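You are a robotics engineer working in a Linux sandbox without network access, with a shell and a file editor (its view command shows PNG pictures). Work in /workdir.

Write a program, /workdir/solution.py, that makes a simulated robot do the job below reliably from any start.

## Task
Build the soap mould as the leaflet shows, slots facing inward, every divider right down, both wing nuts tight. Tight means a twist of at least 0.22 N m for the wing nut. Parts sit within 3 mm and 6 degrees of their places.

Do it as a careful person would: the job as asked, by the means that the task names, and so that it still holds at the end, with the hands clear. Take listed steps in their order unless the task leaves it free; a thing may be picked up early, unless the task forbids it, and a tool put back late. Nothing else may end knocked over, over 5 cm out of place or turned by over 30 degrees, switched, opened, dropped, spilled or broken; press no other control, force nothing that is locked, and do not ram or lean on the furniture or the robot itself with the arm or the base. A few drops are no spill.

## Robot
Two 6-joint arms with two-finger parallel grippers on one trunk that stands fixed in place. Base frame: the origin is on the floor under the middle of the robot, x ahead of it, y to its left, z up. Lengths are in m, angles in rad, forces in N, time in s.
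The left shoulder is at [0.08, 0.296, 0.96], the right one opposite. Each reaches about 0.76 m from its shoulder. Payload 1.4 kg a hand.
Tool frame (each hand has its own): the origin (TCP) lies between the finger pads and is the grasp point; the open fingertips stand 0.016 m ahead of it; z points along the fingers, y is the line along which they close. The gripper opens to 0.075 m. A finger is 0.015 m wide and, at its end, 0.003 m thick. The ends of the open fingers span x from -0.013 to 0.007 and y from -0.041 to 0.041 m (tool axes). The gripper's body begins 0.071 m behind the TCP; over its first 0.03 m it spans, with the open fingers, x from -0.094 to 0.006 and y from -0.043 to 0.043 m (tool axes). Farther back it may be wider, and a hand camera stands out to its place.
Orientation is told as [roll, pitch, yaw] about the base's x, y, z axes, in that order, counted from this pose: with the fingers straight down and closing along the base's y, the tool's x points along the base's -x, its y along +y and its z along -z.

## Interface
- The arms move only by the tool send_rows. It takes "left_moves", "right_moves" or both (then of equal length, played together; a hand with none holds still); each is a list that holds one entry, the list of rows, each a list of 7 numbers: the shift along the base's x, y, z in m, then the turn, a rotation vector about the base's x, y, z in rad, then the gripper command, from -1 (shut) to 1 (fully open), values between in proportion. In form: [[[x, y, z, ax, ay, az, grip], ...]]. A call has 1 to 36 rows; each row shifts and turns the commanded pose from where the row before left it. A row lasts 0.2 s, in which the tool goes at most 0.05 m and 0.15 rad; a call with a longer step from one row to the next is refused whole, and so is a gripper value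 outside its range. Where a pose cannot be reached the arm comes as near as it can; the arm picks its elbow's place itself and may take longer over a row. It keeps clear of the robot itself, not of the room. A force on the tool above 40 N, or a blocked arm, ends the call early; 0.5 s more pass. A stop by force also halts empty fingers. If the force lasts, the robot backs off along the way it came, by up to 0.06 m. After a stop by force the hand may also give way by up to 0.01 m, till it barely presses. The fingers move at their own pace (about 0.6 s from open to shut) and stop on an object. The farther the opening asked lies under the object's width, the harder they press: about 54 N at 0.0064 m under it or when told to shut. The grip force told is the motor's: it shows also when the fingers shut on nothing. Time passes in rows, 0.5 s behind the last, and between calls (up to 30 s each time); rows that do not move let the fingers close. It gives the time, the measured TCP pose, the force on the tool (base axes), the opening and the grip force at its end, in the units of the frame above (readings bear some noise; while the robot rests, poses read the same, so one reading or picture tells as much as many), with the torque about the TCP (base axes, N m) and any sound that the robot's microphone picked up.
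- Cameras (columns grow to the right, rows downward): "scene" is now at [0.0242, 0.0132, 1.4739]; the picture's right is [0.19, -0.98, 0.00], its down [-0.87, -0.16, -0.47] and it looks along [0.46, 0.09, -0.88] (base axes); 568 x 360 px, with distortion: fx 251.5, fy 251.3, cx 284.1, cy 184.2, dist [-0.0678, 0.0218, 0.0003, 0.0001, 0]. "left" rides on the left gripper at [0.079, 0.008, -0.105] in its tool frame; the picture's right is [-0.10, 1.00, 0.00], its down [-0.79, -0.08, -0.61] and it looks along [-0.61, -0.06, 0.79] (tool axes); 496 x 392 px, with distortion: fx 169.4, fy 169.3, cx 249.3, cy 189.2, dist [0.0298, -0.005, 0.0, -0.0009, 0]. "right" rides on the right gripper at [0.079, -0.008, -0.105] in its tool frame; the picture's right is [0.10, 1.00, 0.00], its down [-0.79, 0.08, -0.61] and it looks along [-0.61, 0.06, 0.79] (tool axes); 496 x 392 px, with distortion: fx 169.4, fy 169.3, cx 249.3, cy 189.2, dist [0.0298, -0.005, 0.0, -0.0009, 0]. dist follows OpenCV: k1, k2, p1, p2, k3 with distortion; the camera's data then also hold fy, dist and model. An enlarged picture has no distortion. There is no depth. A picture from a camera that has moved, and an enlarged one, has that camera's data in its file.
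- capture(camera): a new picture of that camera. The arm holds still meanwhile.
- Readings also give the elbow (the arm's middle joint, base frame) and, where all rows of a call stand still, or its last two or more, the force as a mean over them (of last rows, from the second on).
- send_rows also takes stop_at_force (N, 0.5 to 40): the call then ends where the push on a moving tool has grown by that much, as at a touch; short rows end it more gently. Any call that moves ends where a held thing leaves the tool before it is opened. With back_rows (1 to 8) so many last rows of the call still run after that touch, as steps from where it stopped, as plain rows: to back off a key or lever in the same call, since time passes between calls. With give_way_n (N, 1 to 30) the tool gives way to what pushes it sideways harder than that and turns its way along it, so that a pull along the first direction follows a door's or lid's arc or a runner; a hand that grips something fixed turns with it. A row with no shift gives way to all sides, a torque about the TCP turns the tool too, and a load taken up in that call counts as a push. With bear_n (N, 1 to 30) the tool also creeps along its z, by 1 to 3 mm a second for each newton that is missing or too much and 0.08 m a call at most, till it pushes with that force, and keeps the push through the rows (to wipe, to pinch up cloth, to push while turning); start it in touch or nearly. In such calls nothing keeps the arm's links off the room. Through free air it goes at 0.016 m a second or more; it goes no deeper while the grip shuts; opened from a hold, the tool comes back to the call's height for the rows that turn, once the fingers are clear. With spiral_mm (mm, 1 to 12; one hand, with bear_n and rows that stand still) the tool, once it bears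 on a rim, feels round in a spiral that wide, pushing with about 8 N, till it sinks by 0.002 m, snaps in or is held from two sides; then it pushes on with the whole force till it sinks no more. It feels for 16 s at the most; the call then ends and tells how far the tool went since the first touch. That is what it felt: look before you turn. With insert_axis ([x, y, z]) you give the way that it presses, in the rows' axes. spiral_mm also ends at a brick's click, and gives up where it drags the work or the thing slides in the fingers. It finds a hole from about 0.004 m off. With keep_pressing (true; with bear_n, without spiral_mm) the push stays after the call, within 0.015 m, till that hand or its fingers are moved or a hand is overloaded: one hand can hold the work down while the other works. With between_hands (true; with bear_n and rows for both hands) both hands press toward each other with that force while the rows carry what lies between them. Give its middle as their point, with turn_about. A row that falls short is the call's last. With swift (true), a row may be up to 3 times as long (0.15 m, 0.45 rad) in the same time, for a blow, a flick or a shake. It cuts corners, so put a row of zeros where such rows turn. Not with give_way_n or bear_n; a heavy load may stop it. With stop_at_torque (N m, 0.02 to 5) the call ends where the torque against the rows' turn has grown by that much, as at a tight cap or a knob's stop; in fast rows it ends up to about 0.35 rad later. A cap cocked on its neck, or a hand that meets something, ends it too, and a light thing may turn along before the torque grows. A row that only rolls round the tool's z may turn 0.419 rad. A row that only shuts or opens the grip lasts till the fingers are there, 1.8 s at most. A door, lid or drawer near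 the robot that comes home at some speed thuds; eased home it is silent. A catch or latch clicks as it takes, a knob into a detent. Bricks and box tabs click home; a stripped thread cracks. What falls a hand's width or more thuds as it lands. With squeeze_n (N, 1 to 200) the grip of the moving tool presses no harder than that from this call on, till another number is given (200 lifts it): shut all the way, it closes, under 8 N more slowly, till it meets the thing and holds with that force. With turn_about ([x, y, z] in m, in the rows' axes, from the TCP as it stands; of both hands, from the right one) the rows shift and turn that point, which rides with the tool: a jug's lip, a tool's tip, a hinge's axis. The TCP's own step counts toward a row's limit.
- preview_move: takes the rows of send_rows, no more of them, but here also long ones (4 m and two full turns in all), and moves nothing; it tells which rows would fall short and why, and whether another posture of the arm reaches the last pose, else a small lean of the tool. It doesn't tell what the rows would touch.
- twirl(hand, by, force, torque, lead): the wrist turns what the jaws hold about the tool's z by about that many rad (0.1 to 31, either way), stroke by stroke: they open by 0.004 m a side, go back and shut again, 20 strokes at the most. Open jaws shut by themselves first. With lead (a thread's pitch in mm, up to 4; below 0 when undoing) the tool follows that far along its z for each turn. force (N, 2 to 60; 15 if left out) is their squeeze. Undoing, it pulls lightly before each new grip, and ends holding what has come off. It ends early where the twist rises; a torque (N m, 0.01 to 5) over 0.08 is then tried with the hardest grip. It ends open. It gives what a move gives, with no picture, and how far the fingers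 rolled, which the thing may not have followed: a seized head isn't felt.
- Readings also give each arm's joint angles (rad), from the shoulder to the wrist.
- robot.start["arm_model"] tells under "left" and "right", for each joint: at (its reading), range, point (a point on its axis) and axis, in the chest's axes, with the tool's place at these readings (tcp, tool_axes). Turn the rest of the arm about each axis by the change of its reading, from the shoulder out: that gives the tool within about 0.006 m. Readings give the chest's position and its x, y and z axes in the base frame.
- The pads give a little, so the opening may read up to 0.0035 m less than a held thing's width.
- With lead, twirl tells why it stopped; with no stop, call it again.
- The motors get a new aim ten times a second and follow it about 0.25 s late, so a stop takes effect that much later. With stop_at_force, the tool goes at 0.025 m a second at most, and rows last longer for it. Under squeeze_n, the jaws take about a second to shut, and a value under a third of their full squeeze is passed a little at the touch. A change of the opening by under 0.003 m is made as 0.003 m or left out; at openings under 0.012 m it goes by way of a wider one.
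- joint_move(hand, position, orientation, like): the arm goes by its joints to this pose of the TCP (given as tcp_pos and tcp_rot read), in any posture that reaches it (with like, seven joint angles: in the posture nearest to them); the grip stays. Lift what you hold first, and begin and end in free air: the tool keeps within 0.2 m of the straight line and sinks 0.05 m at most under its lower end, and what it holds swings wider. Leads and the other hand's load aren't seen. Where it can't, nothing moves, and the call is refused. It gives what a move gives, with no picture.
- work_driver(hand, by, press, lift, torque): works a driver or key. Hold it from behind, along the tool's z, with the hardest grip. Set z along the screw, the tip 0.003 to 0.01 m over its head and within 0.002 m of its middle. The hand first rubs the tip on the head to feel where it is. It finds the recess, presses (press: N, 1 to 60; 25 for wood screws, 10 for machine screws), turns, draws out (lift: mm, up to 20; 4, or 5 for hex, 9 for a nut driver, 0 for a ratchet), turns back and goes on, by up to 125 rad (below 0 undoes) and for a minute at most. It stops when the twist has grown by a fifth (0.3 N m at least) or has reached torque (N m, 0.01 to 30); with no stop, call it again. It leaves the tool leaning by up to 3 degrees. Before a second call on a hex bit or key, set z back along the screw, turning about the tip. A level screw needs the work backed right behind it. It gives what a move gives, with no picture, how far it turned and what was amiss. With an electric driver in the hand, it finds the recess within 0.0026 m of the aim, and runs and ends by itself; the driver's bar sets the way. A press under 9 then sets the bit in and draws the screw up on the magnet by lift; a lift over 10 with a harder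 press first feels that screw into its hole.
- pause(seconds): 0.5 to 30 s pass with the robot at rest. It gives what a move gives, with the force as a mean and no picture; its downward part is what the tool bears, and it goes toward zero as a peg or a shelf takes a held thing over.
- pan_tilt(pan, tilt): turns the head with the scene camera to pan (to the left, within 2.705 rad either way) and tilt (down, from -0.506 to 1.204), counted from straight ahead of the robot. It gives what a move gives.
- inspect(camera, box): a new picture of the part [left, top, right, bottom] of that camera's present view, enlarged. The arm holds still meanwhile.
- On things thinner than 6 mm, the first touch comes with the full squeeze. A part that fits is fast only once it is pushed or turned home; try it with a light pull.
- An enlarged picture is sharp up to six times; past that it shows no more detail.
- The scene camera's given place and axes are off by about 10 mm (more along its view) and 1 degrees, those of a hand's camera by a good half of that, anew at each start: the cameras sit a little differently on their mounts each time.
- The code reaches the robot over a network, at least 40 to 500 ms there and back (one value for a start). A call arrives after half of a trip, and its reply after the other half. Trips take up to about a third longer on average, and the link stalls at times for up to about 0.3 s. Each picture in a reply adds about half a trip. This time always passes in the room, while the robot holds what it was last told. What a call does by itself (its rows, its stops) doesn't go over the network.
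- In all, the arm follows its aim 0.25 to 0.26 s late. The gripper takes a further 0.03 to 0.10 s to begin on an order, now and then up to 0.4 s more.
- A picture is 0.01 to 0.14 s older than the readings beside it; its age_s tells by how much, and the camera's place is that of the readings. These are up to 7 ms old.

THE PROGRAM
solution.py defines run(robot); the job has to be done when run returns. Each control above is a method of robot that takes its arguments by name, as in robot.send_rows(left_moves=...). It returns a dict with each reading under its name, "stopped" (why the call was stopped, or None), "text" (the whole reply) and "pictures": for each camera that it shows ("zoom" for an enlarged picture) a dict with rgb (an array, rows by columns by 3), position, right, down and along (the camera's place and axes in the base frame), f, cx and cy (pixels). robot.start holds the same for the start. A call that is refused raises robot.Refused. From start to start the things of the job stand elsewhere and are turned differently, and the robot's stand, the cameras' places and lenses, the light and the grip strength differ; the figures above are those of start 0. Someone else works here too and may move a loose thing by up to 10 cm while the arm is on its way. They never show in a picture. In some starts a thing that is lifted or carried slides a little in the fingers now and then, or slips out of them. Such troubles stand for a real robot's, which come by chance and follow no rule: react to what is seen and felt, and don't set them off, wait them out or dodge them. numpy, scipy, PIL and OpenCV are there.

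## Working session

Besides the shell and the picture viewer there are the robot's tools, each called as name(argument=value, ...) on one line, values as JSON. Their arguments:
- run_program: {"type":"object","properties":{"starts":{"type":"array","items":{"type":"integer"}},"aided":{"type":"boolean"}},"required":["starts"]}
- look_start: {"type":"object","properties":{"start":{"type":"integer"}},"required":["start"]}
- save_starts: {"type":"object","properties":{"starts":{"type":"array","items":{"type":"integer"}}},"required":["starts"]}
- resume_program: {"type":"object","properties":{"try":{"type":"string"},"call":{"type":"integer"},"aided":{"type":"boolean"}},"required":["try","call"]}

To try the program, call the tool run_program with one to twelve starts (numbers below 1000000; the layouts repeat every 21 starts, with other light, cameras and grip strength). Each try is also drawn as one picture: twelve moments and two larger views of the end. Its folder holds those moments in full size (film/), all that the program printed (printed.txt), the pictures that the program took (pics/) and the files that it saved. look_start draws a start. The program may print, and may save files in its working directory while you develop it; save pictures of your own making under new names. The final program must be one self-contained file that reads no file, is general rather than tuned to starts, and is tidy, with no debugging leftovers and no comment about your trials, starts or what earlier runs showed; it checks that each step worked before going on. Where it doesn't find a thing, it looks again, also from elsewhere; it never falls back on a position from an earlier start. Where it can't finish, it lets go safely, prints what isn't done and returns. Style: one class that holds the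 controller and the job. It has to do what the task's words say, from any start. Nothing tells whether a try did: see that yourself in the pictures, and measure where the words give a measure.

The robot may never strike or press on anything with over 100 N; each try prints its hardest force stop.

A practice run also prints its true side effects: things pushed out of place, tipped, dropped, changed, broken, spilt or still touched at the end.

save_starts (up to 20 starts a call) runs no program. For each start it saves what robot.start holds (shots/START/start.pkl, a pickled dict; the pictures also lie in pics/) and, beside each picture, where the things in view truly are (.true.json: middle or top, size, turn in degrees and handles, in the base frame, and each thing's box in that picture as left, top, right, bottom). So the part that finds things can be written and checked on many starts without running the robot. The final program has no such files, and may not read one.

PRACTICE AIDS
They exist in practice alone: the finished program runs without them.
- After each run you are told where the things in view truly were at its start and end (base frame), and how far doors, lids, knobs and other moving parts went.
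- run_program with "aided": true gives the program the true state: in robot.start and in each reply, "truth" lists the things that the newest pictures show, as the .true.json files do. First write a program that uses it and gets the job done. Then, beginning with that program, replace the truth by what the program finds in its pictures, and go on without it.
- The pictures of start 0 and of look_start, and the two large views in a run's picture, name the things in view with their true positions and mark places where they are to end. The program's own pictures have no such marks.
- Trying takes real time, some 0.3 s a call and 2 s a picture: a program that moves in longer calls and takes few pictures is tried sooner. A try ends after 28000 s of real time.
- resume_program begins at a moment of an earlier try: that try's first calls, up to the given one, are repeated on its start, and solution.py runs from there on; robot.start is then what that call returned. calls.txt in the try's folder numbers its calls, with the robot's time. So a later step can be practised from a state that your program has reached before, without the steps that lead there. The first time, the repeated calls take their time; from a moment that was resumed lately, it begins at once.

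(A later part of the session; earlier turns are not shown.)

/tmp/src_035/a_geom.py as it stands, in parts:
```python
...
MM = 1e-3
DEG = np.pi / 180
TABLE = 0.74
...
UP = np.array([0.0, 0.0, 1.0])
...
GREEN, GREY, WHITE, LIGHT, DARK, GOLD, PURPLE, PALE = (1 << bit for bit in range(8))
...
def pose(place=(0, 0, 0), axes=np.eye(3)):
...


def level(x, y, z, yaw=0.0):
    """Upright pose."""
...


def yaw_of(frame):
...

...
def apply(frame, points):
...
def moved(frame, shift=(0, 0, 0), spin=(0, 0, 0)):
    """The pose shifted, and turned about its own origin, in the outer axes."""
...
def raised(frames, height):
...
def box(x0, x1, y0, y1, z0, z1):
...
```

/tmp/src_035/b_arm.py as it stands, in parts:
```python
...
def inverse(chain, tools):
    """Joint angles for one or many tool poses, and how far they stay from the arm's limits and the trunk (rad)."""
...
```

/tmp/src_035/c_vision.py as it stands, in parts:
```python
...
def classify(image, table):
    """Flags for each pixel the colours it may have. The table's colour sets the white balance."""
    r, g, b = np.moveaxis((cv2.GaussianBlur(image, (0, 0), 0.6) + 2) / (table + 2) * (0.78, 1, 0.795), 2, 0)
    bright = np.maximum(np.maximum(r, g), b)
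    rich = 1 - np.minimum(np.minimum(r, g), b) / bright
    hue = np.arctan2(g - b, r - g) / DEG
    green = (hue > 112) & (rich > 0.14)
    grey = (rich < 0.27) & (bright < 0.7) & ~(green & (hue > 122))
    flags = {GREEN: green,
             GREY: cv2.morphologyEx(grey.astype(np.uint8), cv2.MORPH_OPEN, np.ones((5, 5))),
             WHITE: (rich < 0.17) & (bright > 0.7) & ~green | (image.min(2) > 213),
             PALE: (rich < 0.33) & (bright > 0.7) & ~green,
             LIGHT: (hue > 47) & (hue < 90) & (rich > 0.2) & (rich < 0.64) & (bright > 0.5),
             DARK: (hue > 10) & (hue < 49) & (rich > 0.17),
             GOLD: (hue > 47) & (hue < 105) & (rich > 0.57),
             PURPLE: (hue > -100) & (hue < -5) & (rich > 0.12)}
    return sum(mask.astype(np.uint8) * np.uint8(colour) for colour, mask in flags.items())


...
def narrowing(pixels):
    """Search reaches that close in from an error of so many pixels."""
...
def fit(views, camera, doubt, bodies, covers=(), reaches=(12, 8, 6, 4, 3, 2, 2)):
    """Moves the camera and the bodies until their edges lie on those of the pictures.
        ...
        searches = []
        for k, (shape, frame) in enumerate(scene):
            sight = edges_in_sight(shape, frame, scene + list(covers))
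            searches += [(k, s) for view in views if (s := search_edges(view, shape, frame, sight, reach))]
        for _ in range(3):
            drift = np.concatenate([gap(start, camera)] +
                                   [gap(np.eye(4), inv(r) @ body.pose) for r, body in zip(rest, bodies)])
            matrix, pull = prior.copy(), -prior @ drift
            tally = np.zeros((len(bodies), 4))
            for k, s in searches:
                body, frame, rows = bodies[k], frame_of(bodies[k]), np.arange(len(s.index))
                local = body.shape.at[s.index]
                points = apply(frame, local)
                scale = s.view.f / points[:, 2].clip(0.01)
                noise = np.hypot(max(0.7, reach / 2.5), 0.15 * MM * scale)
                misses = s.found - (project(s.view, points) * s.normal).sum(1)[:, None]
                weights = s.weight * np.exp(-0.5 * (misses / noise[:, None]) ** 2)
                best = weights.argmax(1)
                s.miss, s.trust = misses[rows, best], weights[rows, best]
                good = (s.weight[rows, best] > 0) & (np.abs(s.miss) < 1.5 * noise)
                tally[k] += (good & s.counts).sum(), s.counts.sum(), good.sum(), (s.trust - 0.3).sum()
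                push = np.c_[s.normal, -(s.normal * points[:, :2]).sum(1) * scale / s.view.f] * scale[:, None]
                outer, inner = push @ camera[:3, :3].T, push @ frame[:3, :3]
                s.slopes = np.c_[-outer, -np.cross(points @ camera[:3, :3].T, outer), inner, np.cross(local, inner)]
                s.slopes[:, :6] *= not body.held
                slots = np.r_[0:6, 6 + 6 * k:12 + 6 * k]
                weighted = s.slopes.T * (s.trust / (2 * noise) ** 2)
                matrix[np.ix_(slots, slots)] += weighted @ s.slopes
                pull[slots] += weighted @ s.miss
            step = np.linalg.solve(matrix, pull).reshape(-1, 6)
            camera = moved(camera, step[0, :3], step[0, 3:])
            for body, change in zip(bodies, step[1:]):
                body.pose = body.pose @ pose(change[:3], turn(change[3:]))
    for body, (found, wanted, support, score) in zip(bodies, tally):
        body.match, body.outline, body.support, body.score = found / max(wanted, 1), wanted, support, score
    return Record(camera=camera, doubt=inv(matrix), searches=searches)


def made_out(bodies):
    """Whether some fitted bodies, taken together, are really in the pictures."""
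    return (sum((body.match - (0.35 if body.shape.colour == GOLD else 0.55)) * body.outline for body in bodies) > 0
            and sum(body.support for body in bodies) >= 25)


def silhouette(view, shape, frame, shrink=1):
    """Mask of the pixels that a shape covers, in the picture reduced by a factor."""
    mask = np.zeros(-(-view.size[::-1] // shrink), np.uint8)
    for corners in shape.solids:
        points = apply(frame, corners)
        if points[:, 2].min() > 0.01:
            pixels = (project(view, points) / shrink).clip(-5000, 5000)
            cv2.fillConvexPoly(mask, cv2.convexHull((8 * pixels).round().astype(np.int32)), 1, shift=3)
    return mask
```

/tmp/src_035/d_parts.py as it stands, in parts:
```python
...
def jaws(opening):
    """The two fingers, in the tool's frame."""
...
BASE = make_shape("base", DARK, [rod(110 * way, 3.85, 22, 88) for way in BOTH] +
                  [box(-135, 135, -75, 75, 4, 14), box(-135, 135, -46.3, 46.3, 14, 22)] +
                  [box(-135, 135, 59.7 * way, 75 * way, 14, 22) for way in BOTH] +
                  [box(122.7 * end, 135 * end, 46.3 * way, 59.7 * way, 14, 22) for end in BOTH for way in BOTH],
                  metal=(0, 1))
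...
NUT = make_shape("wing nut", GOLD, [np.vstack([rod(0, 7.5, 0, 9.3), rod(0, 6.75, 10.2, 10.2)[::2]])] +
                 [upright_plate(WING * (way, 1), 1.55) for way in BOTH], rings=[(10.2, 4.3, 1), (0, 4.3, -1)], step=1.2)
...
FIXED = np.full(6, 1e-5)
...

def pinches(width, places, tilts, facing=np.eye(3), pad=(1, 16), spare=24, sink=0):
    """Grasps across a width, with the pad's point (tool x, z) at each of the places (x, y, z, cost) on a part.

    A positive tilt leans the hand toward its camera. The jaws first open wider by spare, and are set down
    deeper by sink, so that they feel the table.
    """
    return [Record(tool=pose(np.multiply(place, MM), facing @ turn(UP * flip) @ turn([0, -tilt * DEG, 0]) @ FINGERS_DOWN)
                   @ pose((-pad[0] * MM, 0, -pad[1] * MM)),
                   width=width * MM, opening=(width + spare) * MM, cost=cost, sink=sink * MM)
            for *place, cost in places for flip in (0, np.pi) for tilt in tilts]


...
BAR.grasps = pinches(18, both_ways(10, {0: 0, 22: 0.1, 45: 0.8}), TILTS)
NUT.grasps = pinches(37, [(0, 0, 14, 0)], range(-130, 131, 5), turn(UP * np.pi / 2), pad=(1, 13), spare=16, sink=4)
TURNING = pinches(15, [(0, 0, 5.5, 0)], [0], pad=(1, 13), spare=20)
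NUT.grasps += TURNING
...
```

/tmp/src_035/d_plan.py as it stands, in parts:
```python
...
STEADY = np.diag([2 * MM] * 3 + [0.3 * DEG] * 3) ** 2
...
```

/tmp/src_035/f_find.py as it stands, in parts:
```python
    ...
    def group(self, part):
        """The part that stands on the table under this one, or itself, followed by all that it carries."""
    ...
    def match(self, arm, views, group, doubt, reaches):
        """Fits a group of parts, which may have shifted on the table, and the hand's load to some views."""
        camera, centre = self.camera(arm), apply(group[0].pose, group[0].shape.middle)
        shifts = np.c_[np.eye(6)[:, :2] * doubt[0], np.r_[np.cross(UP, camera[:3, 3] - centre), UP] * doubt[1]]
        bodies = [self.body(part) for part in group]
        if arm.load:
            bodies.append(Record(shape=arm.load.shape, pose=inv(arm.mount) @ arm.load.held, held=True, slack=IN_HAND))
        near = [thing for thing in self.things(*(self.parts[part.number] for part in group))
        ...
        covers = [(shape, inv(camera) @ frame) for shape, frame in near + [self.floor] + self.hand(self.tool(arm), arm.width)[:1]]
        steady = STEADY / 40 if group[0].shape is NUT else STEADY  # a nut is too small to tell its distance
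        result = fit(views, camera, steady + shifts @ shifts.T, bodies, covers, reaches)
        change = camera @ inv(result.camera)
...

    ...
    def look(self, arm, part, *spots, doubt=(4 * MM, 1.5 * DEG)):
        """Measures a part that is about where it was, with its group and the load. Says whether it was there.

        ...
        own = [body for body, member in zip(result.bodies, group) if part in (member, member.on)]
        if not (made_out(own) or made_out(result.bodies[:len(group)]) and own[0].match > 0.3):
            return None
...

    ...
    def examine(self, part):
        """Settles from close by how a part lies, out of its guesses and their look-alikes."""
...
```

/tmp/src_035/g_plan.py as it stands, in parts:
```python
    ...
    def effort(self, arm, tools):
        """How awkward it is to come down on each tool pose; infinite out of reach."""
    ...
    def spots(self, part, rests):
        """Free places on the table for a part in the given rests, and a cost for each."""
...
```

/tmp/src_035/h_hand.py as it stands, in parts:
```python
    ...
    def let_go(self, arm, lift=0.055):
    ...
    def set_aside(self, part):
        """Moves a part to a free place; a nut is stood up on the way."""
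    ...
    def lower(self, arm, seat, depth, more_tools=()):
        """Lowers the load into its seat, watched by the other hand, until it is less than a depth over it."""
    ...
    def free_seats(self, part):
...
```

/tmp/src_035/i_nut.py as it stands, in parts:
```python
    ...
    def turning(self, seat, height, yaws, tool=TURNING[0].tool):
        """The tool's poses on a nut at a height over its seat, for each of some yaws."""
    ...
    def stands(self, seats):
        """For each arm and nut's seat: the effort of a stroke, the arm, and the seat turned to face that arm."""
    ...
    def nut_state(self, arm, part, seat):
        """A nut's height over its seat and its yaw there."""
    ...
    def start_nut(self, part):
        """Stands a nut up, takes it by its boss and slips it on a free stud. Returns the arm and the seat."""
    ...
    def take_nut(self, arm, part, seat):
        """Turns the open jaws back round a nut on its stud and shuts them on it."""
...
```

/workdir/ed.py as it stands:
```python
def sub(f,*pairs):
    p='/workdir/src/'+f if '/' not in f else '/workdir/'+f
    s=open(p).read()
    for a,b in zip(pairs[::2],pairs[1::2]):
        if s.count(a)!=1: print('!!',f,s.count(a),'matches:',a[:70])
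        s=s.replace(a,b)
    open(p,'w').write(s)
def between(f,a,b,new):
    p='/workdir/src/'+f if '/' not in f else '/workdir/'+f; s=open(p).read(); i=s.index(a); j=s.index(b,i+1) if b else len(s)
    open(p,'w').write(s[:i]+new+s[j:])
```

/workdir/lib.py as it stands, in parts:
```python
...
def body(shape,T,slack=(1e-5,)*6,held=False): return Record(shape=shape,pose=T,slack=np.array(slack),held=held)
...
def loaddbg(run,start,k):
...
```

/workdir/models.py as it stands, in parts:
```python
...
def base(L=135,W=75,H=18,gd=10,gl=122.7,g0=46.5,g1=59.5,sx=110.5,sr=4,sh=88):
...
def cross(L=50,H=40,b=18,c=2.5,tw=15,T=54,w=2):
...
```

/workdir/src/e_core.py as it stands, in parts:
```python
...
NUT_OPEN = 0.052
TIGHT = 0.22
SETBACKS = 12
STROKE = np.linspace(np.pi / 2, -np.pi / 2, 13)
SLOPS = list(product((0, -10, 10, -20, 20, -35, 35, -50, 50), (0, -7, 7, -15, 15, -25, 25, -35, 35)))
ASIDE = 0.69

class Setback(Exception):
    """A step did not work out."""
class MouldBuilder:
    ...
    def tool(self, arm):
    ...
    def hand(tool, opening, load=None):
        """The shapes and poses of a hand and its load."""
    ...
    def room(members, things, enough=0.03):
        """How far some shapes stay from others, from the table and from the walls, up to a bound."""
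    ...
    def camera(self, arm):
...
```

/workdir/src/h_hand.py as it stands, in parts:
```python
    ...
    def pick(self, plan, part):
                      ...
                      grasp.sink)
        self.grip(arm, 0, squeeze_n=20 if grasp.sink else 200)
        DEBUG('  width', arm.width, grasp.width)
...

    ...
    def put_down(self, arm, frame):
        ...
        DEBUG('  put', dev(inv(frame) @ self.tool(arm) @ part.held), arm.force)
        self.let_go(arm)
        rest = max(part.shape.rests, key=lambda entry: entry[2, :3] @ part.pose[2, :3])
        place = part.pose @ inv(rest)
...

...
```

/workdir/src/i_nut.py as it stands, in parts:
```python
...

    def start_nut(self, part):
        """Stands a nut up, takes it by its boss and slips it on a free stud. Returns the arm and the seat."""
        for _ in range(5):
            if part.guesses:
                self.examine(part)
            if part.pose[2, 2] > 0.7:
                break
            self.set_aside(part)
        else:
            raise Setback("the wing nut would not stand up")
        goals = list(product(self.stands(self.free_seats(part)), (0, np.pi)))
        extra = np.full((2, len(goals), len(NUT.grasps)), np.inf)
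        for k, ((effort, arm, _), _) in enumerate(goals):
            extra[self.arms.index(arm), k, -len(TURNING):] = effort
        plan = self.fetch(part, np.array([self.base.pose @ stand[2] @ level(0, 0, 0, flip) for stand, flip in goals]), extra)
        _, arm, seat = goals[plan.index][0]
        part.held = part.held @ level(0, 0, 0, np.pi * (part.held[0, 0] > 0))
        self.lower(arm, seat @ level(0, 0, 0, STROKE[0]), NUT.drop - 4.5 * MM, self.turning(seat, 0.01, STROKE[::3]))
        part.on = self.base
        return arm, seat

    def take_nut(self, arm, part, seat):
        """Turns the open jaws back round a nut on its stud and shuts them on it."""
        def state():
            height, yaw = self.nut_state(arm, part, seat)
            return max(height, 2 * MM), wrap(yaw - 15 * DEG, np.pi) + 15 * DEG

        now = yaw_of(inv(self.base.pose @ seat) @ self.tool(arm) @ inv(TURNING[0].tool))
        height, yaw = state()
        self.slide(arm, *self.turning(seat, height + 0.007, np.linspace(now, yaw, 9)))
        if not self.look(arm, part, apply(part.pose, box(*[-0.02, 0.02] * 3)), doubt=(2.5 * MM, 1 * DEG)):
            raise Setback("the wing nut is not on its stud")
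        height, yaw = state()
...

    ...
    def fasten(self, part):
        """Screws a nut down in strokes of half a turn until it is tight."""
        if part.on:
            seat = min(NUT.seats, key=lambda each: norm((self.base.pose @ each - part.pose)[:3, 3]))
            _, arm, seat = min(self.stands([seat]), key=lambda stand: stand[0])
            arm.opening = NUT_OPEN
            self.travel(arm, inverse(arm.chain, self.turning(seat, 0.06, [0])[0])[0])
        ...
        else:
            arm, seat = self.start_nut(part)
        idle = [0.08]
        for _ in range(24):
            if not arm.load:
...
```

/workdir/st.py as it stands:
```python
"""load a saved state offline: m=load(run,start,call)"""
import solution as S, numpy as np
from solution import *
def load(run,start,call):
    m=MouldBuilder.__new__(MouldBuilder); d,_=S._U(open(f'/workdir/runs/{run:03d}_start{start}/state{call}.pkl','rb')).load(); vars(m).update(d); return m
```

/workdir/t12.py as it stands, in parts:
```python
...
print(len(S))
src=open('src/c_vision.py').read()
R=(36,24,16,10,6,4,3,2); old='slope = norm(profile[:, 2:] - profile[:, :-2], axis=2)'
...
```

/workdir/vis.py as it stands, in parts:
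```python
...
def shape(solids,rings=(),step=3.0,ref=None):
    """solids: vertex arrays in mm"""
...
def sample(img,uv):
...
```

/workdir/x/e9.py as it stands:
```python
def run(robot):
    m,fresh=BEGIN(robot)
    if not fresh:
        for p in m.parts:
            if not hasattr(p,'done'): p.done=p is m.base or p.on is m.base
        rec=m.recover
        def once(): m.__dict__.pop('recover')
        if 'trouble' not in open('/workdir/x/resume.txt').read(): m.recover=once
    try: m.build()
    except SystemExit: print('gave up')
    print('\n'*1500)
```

```bash
cd /workdir && export OMP_NUM_THREADS=1 && cat > t1.py <<'E'
from st import *
m=load(37,8,916)
part=[p for p in m.parts if p.shape is NUT and not p.done][0]
print(part.pose.round(4), m.base.pose.round(3))
seats=m.free_seats(part); print(len(seats))
for e,arm,f in m.stands(seats): print(e,arm.side,(m.base.pose@f)[:3,3])
things=m.things(part)
for arm in m.arms:
    for g in TURNING:
        T=part.pose@g.tool
        print(arm.side,inverse(arm.chain,T)[1],inverse(arm.chain,raised(T,.06))[1],m.room(m.hand(T,g.opening),things,.015), apply(T,jaws(35).corners)[:,2].min())
    for e,a,f in m.stands(seats):
        if a is arm:
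            T=m.base.pose@f@TURNING[0].tool
            print('  put',m.effort(arm,T), m.room(m.hand(T,.025),things,.015))
E
python3 t1.py; cat src/b_arm.py
```

```text
[[ 0.51 -0.86  0.    0.39]
 [ 0.86  0.51 -0.   -0.24]
 [ 0.    0.    1.    0.74]
 [ 0.    0.    0.    1.  ]] [[ 0.14 -0.99 -0.    0.36]
 [ 0.99  0.14  0.    0.01]
 [-0.   -0.    1.    0.74]
 [ 0.    0.    0.    1.  ]]
1
0.3600344858403684 left [0.38 0.12 0.81]
inf right [0.38 0.12 0.81]
left -2.0073203477653294 -2.1934779857414375 0.014500061678572419 0.7425000616785724
left -3.1657729923859668 -3.351930628848108 0.014500061685447919 0.7425000616854479
  put 0.3600344858403684 0.003220701610474455
right 0.8501546635700308 0.7423679641125693 0.014500061678572419 0.7425000616785724
right -0.08482211532558814 -0.08482211532558814 0.014500061685447919 0.7425000616854479
  put inf 0.0032149838593686086


# ------------------------------------------------------------------ arms

JOINT_AXES = np.eye(3)[[2, 1, 1, 1, 2, 0]]
STRAIGHT = np.array([0, 0, np.pi / 2, 0, np.pi / 2, 0])
REAL_JOINTS = [0, 1, 3, 4, 5, 6]
HAND_LINE = np.array([(-0.044, 0, -0.08, 1), (0, 0, 0, 1), (0.08, 0, -0.105, 1)])
ELBOW_ROOM = 0.165
INWARD = 64 * DEG


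def make_chain(model, chest):
    """An arm's links in the posture with a level forearm, from which all joint angles are counted here."""
    now, ranges, points, axes = (np.array(model[key], float)[REAL_JOINTS] for key in ("at", "range", "point", "axis"))
    points, axes, carry = points + chest, unit(axes), np.eye(4)
    for k in range(6):
        points[k], axes[k] = apply(carry, points[k]), carry[:3, :3] @ axes[k]
        carry = pose(points[k], turn(axes[k] * (STRAIGHT[k] - now[k]))) @ pose(-points[k]) @ carry
    sign = np.sign((axes * JOINT_AXES).sum(1))
    points[:, 1], points[4:, 0], points[4:, 2] = points[0, 1], points[4, 0], points[3, 2]
    tcp = apply(carry, np.array(model["tcp"]) + chest)
    tool = pose((tcp[0], points[0, 1], tcp[2]), (carry[:3, :3] @ np.array(model["tool_axes"]).T).round())
    limits = np.sort((ranges - STRAIGHT[:, None]) * sign[:, None], 1)
    limits[0] = limits[0].clip(*np.sort(np.sign(points[0, 1]) * np.array([-INWARD, np.pi])))
    return Record(points=points, tool=tool, limits=limits)


def forward(chain, angles):
    """The tool's pose for one or many postures."""
    result = chain.tool
    for k in range(5, -1, -1):
        spin = turn(np.multiply.outer(angles[..., k], JOINT_AXES[k]))
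        result = pose(chain.points[k] - spin @ chain.points[k], spin) @ result
    return result


def inverse(chain, tools):
    """Joint angles for one or many tool poses, and how far they stay from the arm's limits and the trunk (rad)."""
    root, shoulder, elbow, wrist, centre = chain.points[:5]
    axes = tools[..., :3, :3] @ chain.tool[:3, :3].T
    reach = tools[..., :3, 3] - axes @ (chain.tool[:3, 3] - centre)
    x, y = reach[..., 0] - root[0], reach[..., 1] - root[1]
    swing = np.arctan2(y, x)
    cos, sin = np.cos(swing)[..., None], np.sin(swing)[..., None]
    ahead, aside = cos * axes[..., 0, :] + sin * axes[..., 1, :], cos * axes[..., 1, :] - sin * axes[..., 0, :]
    pitch = np.arctan2(-axes[..., 2, 0], ahead[..., 0])
    pitch = np.where(pitch < -np.pi / 2, pitch + 2 * np.pi, pitch)
    bend, roll = np.arcsin(aside[..., 0].clip(-1, 1)), np.arctan2(-aside[..., 2], aside[..., 1])
    upper, lower = (complex(*link[[0, 2]]) for link in (elbow - shoulder, wrist - elbow))
    span = (np.hypot(x, y) + root[0] - shoulder[0] + 1j * (reach[..., 2] - shoulder[2])
            - (centre[0] - wrist[0]) * np.exp(-1j * pitch))
    fold = (np.abs(span) ** 2 - abs(upper) ** 2 - abs(lower) ** 2) / (2 * abs(upper) * abs(lower))
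    third = np.arccos(fold.clip(-1, 1)) + np.angle(lower / upper)
    second = np.angle((upper + lower * np.exp(-1j * third)) / span)
    angles = np.stack([swing, second, third, pitch - second - third, bend, roll], -1)
    room = np.minimum(angles - chain.limits[:, 0], chain.limits[:, 1] - angles).min(-1)
    x, y, z = np.moveaxis(tools[..., :3, :] @ HAND_LINE.T, -2, 0)
    shelf = np.hypot((x - 0.15).clip(0), (z - 0.87).clip(0))
    foot = norm([x - root[0], np.abs(y) - abs(root[1]), (z - shoulder[2]).clip(0)], axis=0) - 0.05
    return angles, np.min([room, 3 * (0.99 - np.abs(fold)), 20 * (np.minimum(shelf, foot).min(-1) - 0.069)], 0)


def skeleton(chain, angles):
    """Points along an arm's middle line, from the elbow to the fingers and on to the camera."""
    joints = [apply(forward(chain, angles * (np.arange(6) < k)) @ inv(chain.tool), chain.points[k]) for k in (2, 3, 4)]
    ends = np.vstack([joints, HAND_LINE @ forward(chain, angles)[:3].T])
    return np.linspace(ends[:-1], ends[1:], 6).reshape(-1, 3)


def spaced(chain, postures, shift, spin):
    """Postures along a path through the given ones, at most a shift and a spin apart, closer at its ends."""
    fine = np.vstack([postures[:1]] + [np.linspace(a, b, 2 + int(np.abs(b - a).max() / 0.03))[1:]
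                                       for a, b in zip(postures, postures[1:])])
    tools = forward(chain, fine)
    steps = gap(tools[:-1], tools[1:])
    clock = np.r_[0, np.maximum(norm(steps[:, :3], axis=1) / shift, norm(steps[:, 3:], axis=1) / spin).cumsum()]
    pace = np.ones(int(np.ceil(clock[-1])) + 1)
    pace[[0, -1]] = 0.5
    ticks = pace.cumsum() * clock[-1] / pace.sum()
    return np.array([np.interp(ticks, clock, column) for column in fine.T]).T
```

```bash
cd /workdir && export OMP_NUM_THREADS=1 && cat >> t1.py <<'E'
frames,det=m.spots(part,[np.eye(4)])
tools=np.array([g.tool for g in NUT.grasps])
table=frames[:,None]@tools
L,R=m.arms
eL=m.effort(L,table); eR=m.effort(R,table)
okL=np.isfinite(eL[:,-2:]).any(1); okR=np.isfinite(eR).any(1)
print(len(frames),okL.sum(),okR.sum(),(okL&okR).sum())
for k in np.flatnonzero(okL&okR)[:20]:
    c=np.flatnonzero(np.isfinite(eR[k])); print(frames[k][:2,3],round(yaw_of(frames[k])/DEG),[round(np.arcsin(-(table[k,j])[2,0])/DEG) for j in c],[round(m.room(m.hand(table[k,j],.047),things,.015)*1e3) for j in c])
okL2=np.isfinite(eL).any(1); print((okL2&okR).sum(), np.unique(frames[okL2&okR][:,:2,3].round(2),axis=0))
for p in m.parts: print(p.shape.name,p.pose[:3,3],p.on and p.on.shape.name)
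E
python3 t1.py | tail -75
```

```text
 [ 0.42 -0.33]
 [ 0.42 -0.3 ]
 [ 0.42 -0.27]
 [ 0.42 -0.24]
 [ 0.42 -0.21]
 [ 0.42  0.21]
 [ 0.42  0.24]
 [ 0.42  0.27]
 [ 0.42  0.3 ]
 [ 0.42  0.33]
 [ 0.42  0.36]
 [ 0.45 -0.33]
 [ 0.45 -0.3 ]
 [ 0.45 -0.27]
 [ 0.45 -0.24]
 [ 0.45 -0.21]
 [ 0.45  0.21]
 [ 0.45  0.24]
 [ 0.45  0.27]
 [ 0.45  0.3 ]
 [ 0.45  0.33]
 [ 0.48 -0.33]
 [ 0.48 -0.3 ]
 [ 0.48 -0.27]
 [ 0.48 -0.24]
 [ 0.48 -0.21]
 [ 0.48  0.21]
 [ 0.48  0.24]
 [ 0.48  0.27]
 [ 0.48  0.3 ]
 [ 0.48  0.33]
 [ 0.51 -0.3 ]
 [ 0.51 -0.27]
 [ 0.51 -0.24]
 [ 0.51 -0.06]
 [ 0.51 -0.03]
 [ 0.51  0.  ]
 [ 0.51  0.03]
 [ 0.51  0.06]
 [ 0.51  0.09]
 [ 0.51  0.12]
 [ 0.51  0.15]
 [ 0.51  0.18]
 [ 0.51  0.21]
 [ 0.51  0.24]
 [ 0.51  0.27]
 [ 0.51  0.3 ]
 [ 0.54 -0.27]
 [ 0.54 -0.06]
 [ 0.54 -0.03]
 [ 0.54  0.  ]
 [ 0.54  0.03]
 [ 0.54  0.06]
 [ 0.54  0.09]
 [ 0.54  0.12]
 [ 0.54  0.15]
 [ 0.54  0.18]
 [ 0.54  0.21]
 [ 0.54  0.24]
 [ 0.54  0.27]]
leaflet [0.82 0.16 0.74] None
base [0.36 0.01 0.74] None
divider block [ 0.55 -0.16  0.74] None
long divider [0.37 0.01 0.76] base
cross divider [0.37 0.05 0.76] base
cross divider [0.37 0.01 0.76] base
cross divider [ 0.36 -0.03  0.76] base
long side [0.42 0.   0.75] base
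long side [0.31 0.02 0.75] base
clamp bar [ 0.35 -0.1   0.8 ] base
clamp bar [0.38 0.12 0.8 ] base
short end [0.38 0.1  0.76] base
short end [ 0.35 -0.08  0.76] base
wing nut [ 0.35 -0.1   0.81] base
wing nut [ 0.39 -0.24  0.74] None
```

```bash
cd /workdir && export OMP_NUM_THREADS=1 && python3 t1.py | sed -n 12,40p | cut -c1-250
```

```text
left -3.1657729923859668 -3.351930628848108 0.014500061685447919 0.7425000616854479
  put 0.3600344858403684 0.003220701610474455
right 0.8501546635700308 0.7423679641125693 0.014500061678572419 0.7425000616785724
right -0.08482211532558814 -0.08482211532558814 0.014500061685447919 0.7425000616854479
  put inf 0.0032149838593686086
2256 1138 1222 204
[0.51 0.06] 60 [55, 60, 65, 70, 75, 80, 85] [-11, -23, -35, -46, -57, -67, -76]
[0.51 0.06] 90 [30, 35, 40, 45, 50, 55, 60, 65, 70, 75, 80, 85, 90] [-6, -15, -20, -2, -5, -11, -23, -35, -46, -57, -67, -76, -85]
[0.51 0.06] -120 [55, 60, 65, 70, 75, 80, 85] [-11, -23, -35, -46, -57, -67, -76]
[0.51 0.06] -90 [30, 35, 40, 45, 50, 55, 60, 65, 70, 75, 80, 85, 90] [-6, -15, -20, -2, -5, -11, -23, -35, -46, -57, -67, -76, -85]
[0.54 0.06] 90 [35, 40, 45, 50, 55, 60, 65, 70, 75, 80, 85, 90, 85] [-15, -1, -2, -5, -11, -23, -35, -46, -57, -67, -76, -85, -97]
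[0.54 0.06] -90 [35, 40, 45, 50, 55, 60, 65, 70, 75, 80, 85, 90, 85] [-15, -1, -2, -5, -11, -23, -35, -46, -57, -67, -76, -85, -97]
[0.51 0.09] 90 [35, 40, 45, 50, 55, 60, 65, 70, 75, 80, 85, 90, 85] [-4, -4, -4, -5, -11, -23, -35, -46, -57, -67, -76, -85, -97]
[0.51 0.09] -90 [35, 40, 45, 50, 55, 60, 65, 70, 75, 80, 85, 90, 85] [-4, -4, -4, -5, -11, -23, -35, -46, -57, -67, -76, -85, -97]
[0.54 0.09] 60 [90] [-85]
[0.54 0.09] 90 [40, 45, 50, 55, 60, 65, 70, 75, 80, 85, 90, 85] [-4, -4, -5, -11, -23, -35, -46, -57, -67, -76, -85, -97]
[0.54 0.09] -120 [90] [-85]
[0.54 0.09] -90 [40, 45, 50, 55, 60, 65, 70, 75, 80, 85, 90, 85] [-4, -4, -5, -11, -23, -35, -46, -57, -67, -76, -85, -97]
[0.51 0.12] 90 [40, 45, 50, 55, 60, 65, 70, 75, 80, 85, 90, 85] [-18, -16, -15, -11, -23, -35, -46, -57, -67, -76, -85, -97]
[0.51 0.12] -90 [40, 45, 50, 55, 60, 65, 70, 75, 80, 85, 90, 85] [-18, -16, -15, -11, -23, -35, -46, -57, -67, -76, -85, -97]
[0.54 0.12] 90 [50, 55, 60, 65, 70, 75, 80, 85, 90, 85, 80] [-10, -11, -23, -35, -46, -57, -67, -76, -85, -97, -108]
[0.54 0.12] -90 [50, 55, 60, 65, 70, 75, 80, 85, 90, 85, 80] [-10, -11, -23, -35, -46, -57, -67, -76, -85, -97, -108]
[0.51 0.15] 90 [50, 55, 60, 65, 70, 75, 80, 85, 90, 85, 80] [-14, -11, -23, -35, -46, -57, -67, -76, -85, -97, -108]
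[0.51 0.15] 120 [40, 45, 50, 55, 60, 65, 70, 75, 80, 85, 90, 85] [-13, -2, -5, -11, -23, -35, -46, -57, -67, -76, -85, -97]
[0.51 0.15] -90 [50, 55, 60, 65, 70, 75, 80, 85, 90, 85, 80] [-14, -11, -23, -35, -46, -57, -67, -76, -85, -97, -108]
[0.51 0.15] -60 [40, 45, 50, 55, 60, 65, 70, 75, 80, 85, 90, 85] [-13, -2, -5, -11, -23, -35, -46, -57, -67, -76, -85, -97]
454 [[ 0.33 -0.36]
 [ 0.33 -0.33]
 [ 0.33 -0.3 ]
```

```bash
cd /workdir && export OMP_NUM_THREADS=1 && grep -n -B3 "Setback: the wing nut \(did not stay\|is no longer\|is not on\)" runs/037_start*/printed.txt | cut -c1-200; grep -h "^edge" runs/03[5-7]_start*/printed.txt
```

```text
runs/037_start1/printed.txt-578-#239 look r NUT z6.0 0.39/95 shift [-0.7  6.7  2.2] fix [-0.1 -0.  -0. ]
runs/037_start1/printed.txt-579-plan wing nut [5.4  8.14] left slop (0, 0) tip [-1.   0.  18.5] tilt [0, 0] to [373.46  62.91 812.  ] 143
runs/037_start1/printed.txt-580-#240 look l NUT z5.6 0.06/13 shift [-0.6 -3.2  0. ] fix [ 0.  0. -0.]
runs/037_start1/printed.txt:581:Setback: the wing nut is no longer in its place.
--
runs/037_start6/printed.txt-70-#30 load r NUT z6.0 0.51/121 shift [0. 0. 0.] fix [0. 0. 0.] held [ 0.1 -0.2 -0.6 -0.1 -0.4  0.7]
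runs/037_start6/printed.txt-71-  put [-1.9 -1.2  7.9 -2.3 -0.2 -0.4] [-1.9 -0.9  3.9]
runs/037_start6/printed.txt-72-#31 look r NUT z5.9 0.00/5 shift [ 0.2 -1.5 -0. ] fix [0. 0. 0.]
runs/037_start6/printed.txt:73:Setback: the wing nut did not stay as it was set down.
--
runs/037_start6/printed.txt-599-#246 load r NUT z6.0 0.58/131 shift [0. 0. 0.] fix [0. 0. 0.] held [-0.  -0.2 -0.1  0.4 -0.   0.1]
runs/037_start6/printed.txt-600-  put [ 0.1 -8.3  5.7 -1.8 -0.1 -0. ] [-0.4 -0.4  3.2]
runs/037_start6/printed.txt-601-#247 look r NUT z6.0 0.31/84 shift [4.8 8.1 0.5] fix [-0.3 -0.   0. ]
runs/037_start6/printed.txt:602:Setback: the wing nut did not stay as it was set down.
--
runs/037_start7/printed.txt-495-#207 load r NUT z6.0 0.79/154 shift [0. 0. 0.] fix [0. 0. 0.] held [ 0.   0.5  0.4  0.1  0.  -0.4]
runs/037_start7/printed.txt-496-  put [-1.2 -3.3  6.1 -0.9  0.4 -0. ] [-2.9 -4.1  3.3]
runs/037_start7/printed.txt-497-#208 look r NUT z6.0 0.29/78 shift [-3.2  6.  -0.7] fix [-0.1 -0.  -0. ]
runs/037_start7/printed.txt:498:Setback: the wing nut did not stay as it was set down.
--
runs/037_start8/printed.txt-475-   change [-0.  -0.   3.1  0.   1.1  0. ]
runs/037_start8/printed.txt-476-  at [ 1.1  3.9  4.5 -0.5  0.2 16.7] [-3.1  2.8  0.2]
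runs/037_start8/printed.txt-477-#202 look r NUT z4.3 0.06/68 1.00/26 0.00/0 1.00/1 0.62/46 1.00/49 0.00/4 0.00/118 0.00/0 0.00/0 0.94/53 0.22/53 shift [-2.5  1.9  0.6] fix [ 0.1 -0.2  0.1]
runs/037_start8/printed.txt:478:Setback: the wing nut is not on its stud.
edge 0.2158977656027513 0.04062274560841877
edge 0.26779143227991364 -0.031424862943487786
edge 0.21352791992471074 -0.003508646717815707
edge 0.3200366403923997 -0.02621675045743817
edge 0.26769083913221453 -0.006303724928366799
edge 0.2666877039929189 0.001989707204606865
```

```bash
cd /workdir && export OMP_NUM_THREADS=1 && python3 dm.py 0.7 4 37:8:225:217:202 37:1:238:239:240 37:6:30:31:247 37:7:207:208 && sed -n 570,577p runs/037_start1/printed.txt | cut -c1-200
```

```text
(816, 1388, 3)
plan wing nut [  inf 14.54] right slop (0, 0) tip [ 0.    3.51 26.56] tilt [20, 20] to [330. 150. 740.] 180
#235 look r NUT z6.0 0.68/141 shift [ 0.6 -0.   0.9] fix [-0.3 -0.   0. ]
#236 look r NUT z5.9 0.71/156 shift [-1.7 -1.2 -0.2] fix [-0.  0. -0.]
  approach miss [ 1.  -0.4  3.8  0.2 -0.1 -0.1] [-0.5  0.1  0. ]
  width 0.0371 0.037
#237 load r NUT z6.0 0.77/144 shift [0. 0. 0.] fix [0. 0. 0.] held [-0.6  0.2 -0.6  1.  -0.1  0.3]
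#238 load r NUT z5.9 0.83/152 shift [0. 0. 0.] fix [0. 0. 0.] held [-0.1  0.  -0.1  0.6  0.5 -0.7]
  put [-2.1 -2.2  4.6 -0.7  0.4  0.1] [-5.2 -8.2  3.2]
```

View /workdir/v/m.png

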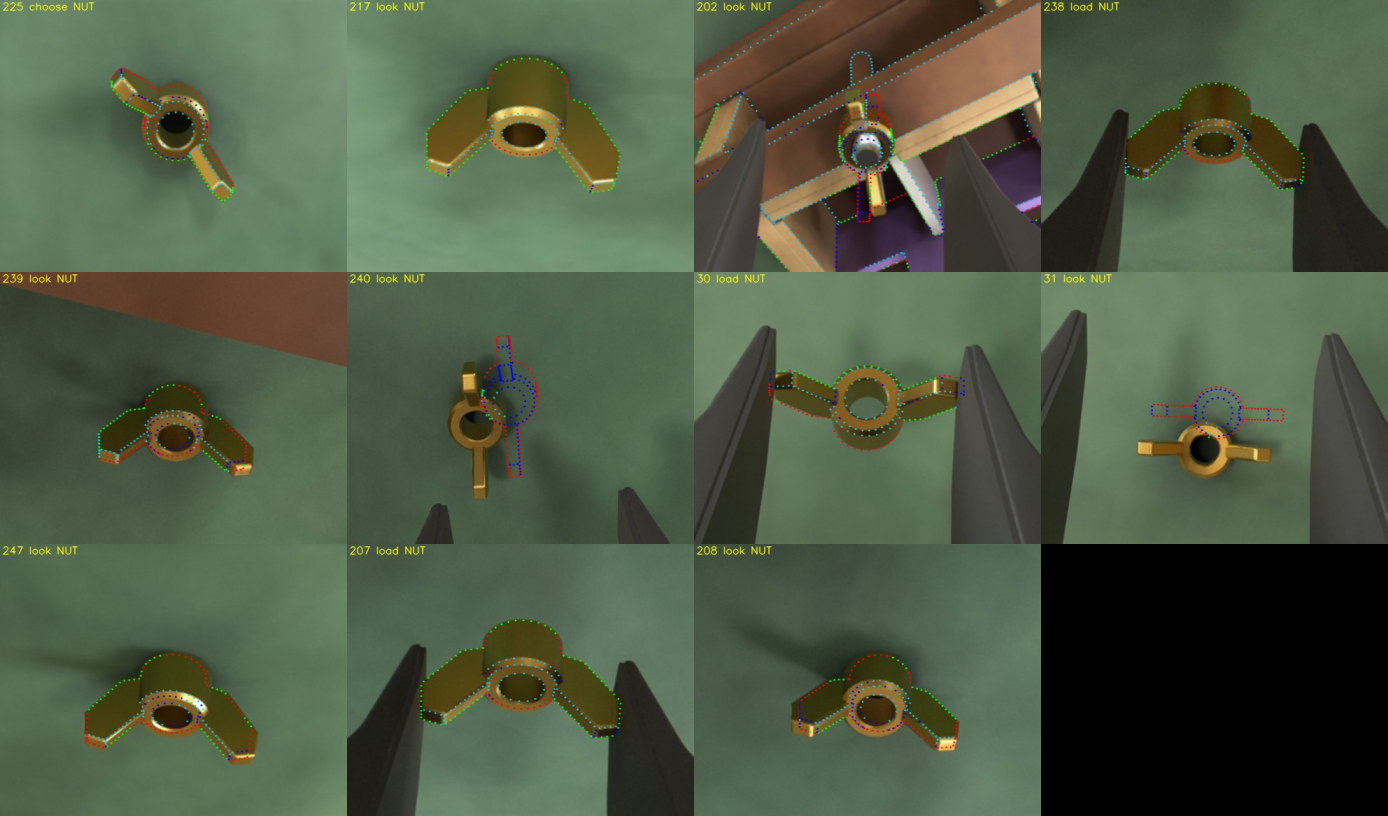

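```bash
cd /workdir && export OMP_NUM_THREADS=1 && cat > t2.py <<'E'
from lib import *
import re
ims=[]
for f in sorted(glob.glob('runs/03[4-7]_start*/printed.txt')):
    run,st=map(int,re.findall(r'\d+',f)); L=open(f).read().split('\n')
    for a,b in zip(L,L[1:]):
        if a.startswith('  put') and re.match(r'#\d+ look . NUT',b):
            k=int(b.split()[0][1:]); z=float(a.split('[')[1].split(']')[0].split()[2])
            try: d=loaddbg(run,st,k)
            except Exception as e: continue
            S,T=d.scene[0]; W=d.camera@T; fx=float(b.split('fix [')[1].split()[0])
            out=[]
            for doubt in (2e-3,4e-3):
                c=W[:3,3]; sh=np.c_[np.eye(6)[:,:2]*6e-3, np.r_[np.cross(UP,d.camera[:3,3]-c),UP]*3*DEG]
                B=body(NUT,W,FIXED); r=fit([d.view],d.camera,np.diag([doubt]*3+[.3*DEG]*3)**2+sh@sh.T,[B],d.covers,narrowing(100))
                out+=[round((r.camera[2,3]-d.camera[2,3])*1e3+fx,1),round(B.match,2)]
            print(run,st,k,'touch',-z,'fit',*out,b.split('shift')[0].split()[-1])
E
python3 t2.py
```

```text
34 2 16 touch -5.6 fit -6.9 0.74 -13.8 0.84 0.56/99
34 3 14 touch -5.5 fit -0.8 0.64 -1.0 0.62 0.64/109
34 4 28 touch -0.6 fit -3.3 0.75 -3.3 0.75 0.75/122
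34 4 33 touch -1.0 fit -1.5 0.76 -1.6 0.76 0.73/147
34 6 21 touch -0.5 fit -0.6 0.73 -0.6 0.72 0.76/151
34 6 26 touch 1.5 fit -0.6 0.76 -0.6 0.76 0.77/152
34 6 31 touch -3.3 fit -4.1 0.63 -8.3 0.73 0.58/96
34 8 28 touch -1.2 fit -1.4 0.67 -2.6 0.66 0.71/112
35 1 160 touch -2.1 fit -3.0 0.75 -3.1 0.75 0.72/144
35 1 185 touch -0.9 fit -2.5 0.41 -3.0 0.4 0.39/112
35 1 200 touch -0.2 fit -3.4 0.76 -3.5 0.76 0.78/123
35 1 205 touch 0.6 fit -2.4 0.65 -0.1 0.59 0.62/112
35 1 210 touch 1.1 fit -1.3 0.74 -1.3 0.74 0.73/148
35 1 244 touch -6.9 fit -9.2 0.78 -9.5 0.79 0.76/148
35 2 16 touch -2.6 fit -4.7 0.64 -6.4 0.69 0.69/108
35 2 180 touch 2.9 fit 1.6 0.7 1.5 0.68 0.70/141
35 2 207 touch 0.3 fit -3.4 0.77 -3.4 0.75 0.77/146
35 3 17 touch -4.6 fit -3.4 0.76 -4.8 0.79 0.77/119
35 5 26 touch 0.0 fit -0.6 0.73 -0.7 0.73 0.70/147
35 6 21 touch 2.4 fit -1.0 0.67 -1.0 0.66 0.69/144
35 8 28 touch -1.4 fit -0.2 0.73 -1.7 0.67 0.73/113
35 8 191 touch -0.5 fit 0.2 0.69 0.2 0.69 0.69/144
35 8 196 touch -4.8 fit -7.1 0.75 -7.1 0.75 0.71/152
37 1 187 touch -1.3 fit -3.3 0.7 -3.6 0.7 0.47/109
37 1 234 touch -1.7 fit -0.4 0.75 -0.9 0.75 0.75/113
37 1 239 touch -4.6 fit -6.3 0.75 -7.2 0.76 0.39/95
37 3 15 touch -3.3 fit -1.0 0.7 -2.5 0.69 0.67/112
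37 5 22 touch -0.3 fit 0.1 0.69 0.0 0.69 0.70/121
37 5 27 touch -1.8 fit -0.8 0.66 -1.0 0.66 0.39/72
37 5 191 touch -0.8 fit -2.0 0.99 -2.5 1.0 0.93/124
37 5 196 touch -0.2 fit -1.9 0.69 -2.0 0.69 0.54/123
37 6 21 touch -0.0 fit 0.3 0.79 0.3 0.78 0.76/150
37 6 26 touch 1.5 fit -0.3 0.77 -0.3 0.77 0.78/152
37 6 31 touch -7.9 fit -1.4 0.87 -3.9 0.85 0.00/5
37 6 237 touch -1.0 fit 0.0 0.67 0.0 0.67 0.73/149
37 6 242 touch 4.4 fit 2.5 0.75 2.7 0.73 0.59/126
37 6 247 touch -5.7 fit -4.9 0.8 -5.4 0.84 0.31/84
37 7 160 touch 0.8 fit -0.6 0.72 -0.7 0.72 0.68/136
37 7 203 touch -4.8 fit -1.8 0.48 -13.2 0.89 0.49/93
37 7 208 touch -6.1 fit -5.2 0.6 -8.1 0.75 0.29/78
37 8 28 touch 0.5 fit 0.6 0.68 0.9 0.69 0.61/109
37 8 33 touch 2.6 fit 1.1 0.73 1.2 0.73 0.70/139
37 8 217 touch -0.0 fit 0.3 0.72 0.3 0.71 0.75/148
```

```bash
cd /workdir && export OMP_NUM_THREADS=1 && cat > p1.py <<'E'
from ed import *
sub('src/c_vision.py','''    green = (hue > 112) & (rich > 0.14)
''','''    glaring = (image[..., :2].min(2) > 228) & (image[..., 2] < 232)
    green = (hue > 112) & (rich > 0.14) & ~glaring
''','''(rich < 0.64) & (bright > 0.5),''','''(rich < 0.64) & (bright > 0.5) | glaring & (rich > 0.15),''',
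'''tally = np.zeros((len(bodies), 4))''','''tally = np.zeros((len(bodies), 5))''',
'''s.counts.sum(), good.sum(), (s.trust''','''s.counts.sum(), good.sum(), len(good), (s.trust''',
'''    for body, (found, wanted, support, score) in zip(bodies, tally):
        body.match, body.outline, body.support, body.score = found / max(wanted, 1), wanted, support, score
''','''    for body, (found, *counts) in zip(bodies, tally):
        body.outline, body.support, body.edges, body.score = counts
        body.match = found / max(body.outline, 1)
''')
E
python3 p1.py && cat > t3.py <<'E'
from lib import *
import re,random
random.seed(1)
rows=[]
fs=[]
for f in sorted(glob.glob('runs/037_start*/printed.txt')):
    run,st=map(int,re.findall(r'\d+',f))
    for b in open(f).read().split('\n'):
        if re.match(r'#\d+ look . (NUT|BASE) z[3-6]',b) and b.count('/')>3: fs.append((run,st,int(b.split()[0][1:])))
for run,st,k in [(37,5,203),(37,8,202)]+random.sample(fs,30):
    d=loaddbg(run,st,k); out=[]
    for off in (0,6e-3,-12e-3):
        Bs=[body(S,T if h else moved(d.camera@T,(off,off*.7,0)),FIXED,h) for (S,T),h in zip(d.scene,d.held)]
        c=Bs[0].pose[:3,3]; sh=np.eye(6)[:,:2]*2e-3
        r=fit([d.view],d.camera,STEADY+sh@sh.T,Bs,d.covers,(4,3,2,2) if off==0 else (12,8,4,3,2,2))
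        B=[b for b in Bs if not b.held]
        out+=[f'{sum(b.match*b.outline for b in B)/max(1,sum(b.outline for b in B)):.2f} {sum(b.support for b in B)/sum(b.edges for b in B):.2f} {sum(b.support for b in B):4.0f} |']
    print(run,st,k,*out)
E
python3 t3.py
```

```text
37 5 203 0.57 0.76  181 | 0.02 0.18   50 | 0.00 0.10   24 |
37 8 202 0.51 0.66  418 | 0.05 0.16   98 | 0.04 0.08   54 |
37 1 267 0.72 0.78  380 | 0.16 0.32  161 | 0.08 0.11   52 |
37 8 193 0.56 0.63  349 | 0.18 0.13   70 | 0.06 0.08   48 |
37 1 202 0.53 0.62  385 | 0.16 0.21  124 | 0.06 0.11   72 |
37 6 209 0.60 0.74  461 | 0.38 0.46  281 | 0.04 0.08   53 |
37 1 259 0.72 0.82  396 | 0.11 0.30  150 | 0.12 0.11   49 |
37 8 92 0.98 0.99   67 | 0.00 0.00    0 | 0.00 0.08    3 |
37 7 227 0.82 0.84  425 | 0.16 0.30  156 | 0.09 0.10   46 |
37 7 237 0.78 0.79  406 | 0.12 0.25  130 | 0.09 0.11   49 |
37 7 148 0.96 0.81   51 | 0.00 0.04    4 | 0.00 0.11    7 |
37 6 136 0.91 0.80   68 | 0.00 0.00    0 | 0.00 0.00    0 |
37 1 218 0.56 0.64  366 | 0.19 0.19  104 | 0.06 0.11   64 |
37 7 245 0.77 0.81  382 | 0.06 0.20   94 | 0.11 0.14   58 |
37 1 144 1.00 0.78   83 | 0.00 0.04    4 | 0.00 0.03    4 |
37 7 167 0.64 0.82  186 | 0.02 0.20   53 | 0.00 0.08   19 |
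37 7 191 0.51 0.68  358 | 0.19 0.21  107 | 0.05 0.07   43 |
37 1 86 0.95 0.92   33 | 0.00 0.02    1 | 0.00 0.27   14 |
37 7 225 0.81 0.82  409 | 0.15 0.30  156 | 0.06 0.09   41 |
37 6 215 0.59 0.74  465 | 0.18 0.17  107 | 0.06 0.09   55 |
37 6 182 0.93 0.93  113 | 0.00 0.03    3 | 0.09 0.07    8 |
37 1 225 0.60 0.70  433 | 0.19 0.25  151 | 0.06 0.11   69 |
37 6 274 0.76 0.83  431 | 0.06 0.20  107 | 0.10 0.10   44 |
37 8 175 0.62 0.70  411 | 0.22 0.23  130 | 0.03 0.08   57 |
37 1 110 1.00 0.87   60 | 0.06 0.02    2 | 0.00 0.00    0 |
37 1 120 1.00 0.92  103 | 0.00 0.00    0 | 0.00 0.01    2 |
37 6 278 0.74 0.81  412 | 0.05 0.18   95 | 0.03 0.06   27 |
37 6 217 0.60 0.76  457 | 0.23 0.19  117 | 0.04 0.06   35 |
37 1 98 1.00 0.97   90 | 0.02 0.02    2 | 0.00 0.09    6 |
37 8 185 0.58 0.69  393 | 0.25 0.23  123 | 0.04 0.09   56 |
37 7 219 0.98 0.90  167 | 0.02 0.32   65 | 0.02 0.10   14 |
37 5 162 1.00 0.84   65 | 0.00 0.00    0 | 0.00 0.01    1 |
```

```bash
cd /workdir && export OMP_NUM_THREADS=1 && cat > p1.py <<'E'
from ed import *
between('src/c_vision.py','def made_out(bodies):','def silhouette','''def made_out(bodies):
    """Whether some fitted bodies, taken together, are really in the pictures."""
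    support, edges = np.sum([(body.support, body.edges) for body in bodies], 0)
    outlined = sum((body.match - (0.35 if body.shape.colour == GOLD else 0.55)) * body.outline for body in bodies) > 0
    return support >= 25 and (outlined or support > 0.58 * edges)


''')
sub('src/f_find.py','''        steady = STEADY / 40 if group[0].shape is NUT else STEADY  # a nut is too small to tell its distance
''','','steady + shifts','STEADY + shifts','and own[0].match > 0.3','and own[0].support > 0.45 * own[0].edges')
sub('src/d_parts.py','''pad=(1, 16), spare=24, sink=0):''','''pad=(1, 16), spare=24, sink=0, squeeze=200):''',
'''cost=cost, sink=sink * MM)''','''cost=cost, sink=sink * MM, squeeze=squeeze)''',
'''spare=16, sink=4)''','''spare=16, sink=4, squeeze=20)''','''pad=(1, 13), spare=20)''','''pad=(1, 13), spare=20, sink=4)''')
sub('src/h_hand.py','squeeze_n=20 if grasp.sink else 200','squeeze_n=grasp.squeeze',
'''        self.let_go(arm)
        rest = max(''','''        arm.fix = raised(arm.fix, TABLE - apply(self.tool(arm) @ part.held, part.shape.corners)[:, 2].min())
        self.let_go(arm)
        rest = max(''')
between('src/i_nut.py','    def start_nut(','    def take_nut(','''    def start_nut(self, part):
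        """Stands a nut up and slips it on a free stud. It stays in the jaws if they have it by its boss."""
        for _ in range(5):
            if part.guesses:
                self.examine(part)
            if part.pose[2, 2] > 0.7 or not STAND_UP:
                break
            self.set_aside(part)
        else:
            raise Setback("the wing nut would not stand up")
        goals = list(product(self.stands(self.free_seats(part)), range(0, 360, 30)))
        extra = np.full((2, len(goals), len(NUT.grasps)), BY_THE_WINGS)
        extra[..., -len(TURNING):] = np.inf
        for k, ((effort, arm, _), yaw) in enumerate(goals):
            extra[self.arms.index(arm), k, -len(TURNING):] = np.inf if yaw % 180 else effort
        seats = np.array([stand[2] @ level(0, 0, 0, yaw * DEG) for stand, yaw in goals])
        plan = self.fetch(part, self.base.pose @ seats, extra)
        arm, seat = plan.arm, goals[plan.index][0][2]
        if plan.grasp.width == TURNING[0].width:
            part.held = part.held @ level(0, 0, 0, np.pi * (part.held[0, 0] > 0))
            self.lower(arm, seat @ level(0, 0, 0, STROKE[0]), STARTED, self.turning(seat, 0.01, STROKE[::3]))
            part.pose, part.on = self.tool(arm) @ part.held, self.base
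        else:
            self.lower(arm, seats[plan.index], STARTED)
            part.on, frame = self.base, level(0, 0, *self.nut_state(arm, part, seat))
            self.let_go(arm)
            part.pose = self.base.pose @ seat @ frame

''')
sub('src/i_nut.py','''        if not self.look(arm, part, apply(part.pose, box(*[-0.02, 0.02] * 3)), doubt=(2.5 * MM, 1 * DEG)):
            raise''','''        for spin in (0, 12, -24, 36, -48):
            part.pose = part.pose @ level(0, 0, 0, spin * DEG)
            if self.look(arm, part, apply(part.pose, box(*[-0.02, 0.02] * 3)), doubt=(2.5 * MM, 1 * DEG)):
                break
        else:
            raise''',
'''        if part.on:
            seat = min(NUT.seats, key=lambda each: norm((self.base.pose @ each - part.pose)[:3, 3]))
            _, arm, seat = min(self.stands([seat]), key=lambda stand: stand[0])
''','''        if not part.on:
            self.start_nut(part)
        seat = min(NUT.seats, key=lambda each: norm((self.base.pose @ each - part.pose)[:3, 3]))
        _, arm, seat = min(self.stands([seat]), key=lambda stand: (not stand[1].load, stand[0]))
        if not arm.load:
''','''        else:
            arm, seat = self.start_nut(part)
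''','')
sub('src/e_core.py','TIGHT = 0.22\n','TIGHT = 0.22\nSTARTED = 11.5 * MM\nBY_THE_WINGS = 8.0\nSTAND_UP = True\n')
E
python3 p1.py && python3 build.py x/e9.py && cat > t1.py <<'E'
from st import *
import time
m=load(37,8,916)
part=[p for p in m.parts if p.shape is NUT and not p.done][0]
def fetch(part,goals,extra=0.0):
    t=time.time(); p=m.plan(part,goals,extra); print(time.time()-t); raise SystemExit
m.fetch=fetch
m.start_nut(part)
E
python3 t1.py; cat runs/037_start8/calls.txt | sed -n 916,917p | cut -c1-100; cat x/resume.txt
```

```text
plan wing nut [10.13 12.71] right slop (0, 0) tip [-0.   -4.33 26.3 ] tilt [-15, -15] to [380.14 118.05 812.  ] 30
2.174875497817993
916 1559.1 s inspect
/workdir/runs/030_start2/state167.pkl
```

```bash
cd /workdir && echo /workdir/runs/037_start8/state916.pkl > x/resume.txt
```

```text
(no output)
```

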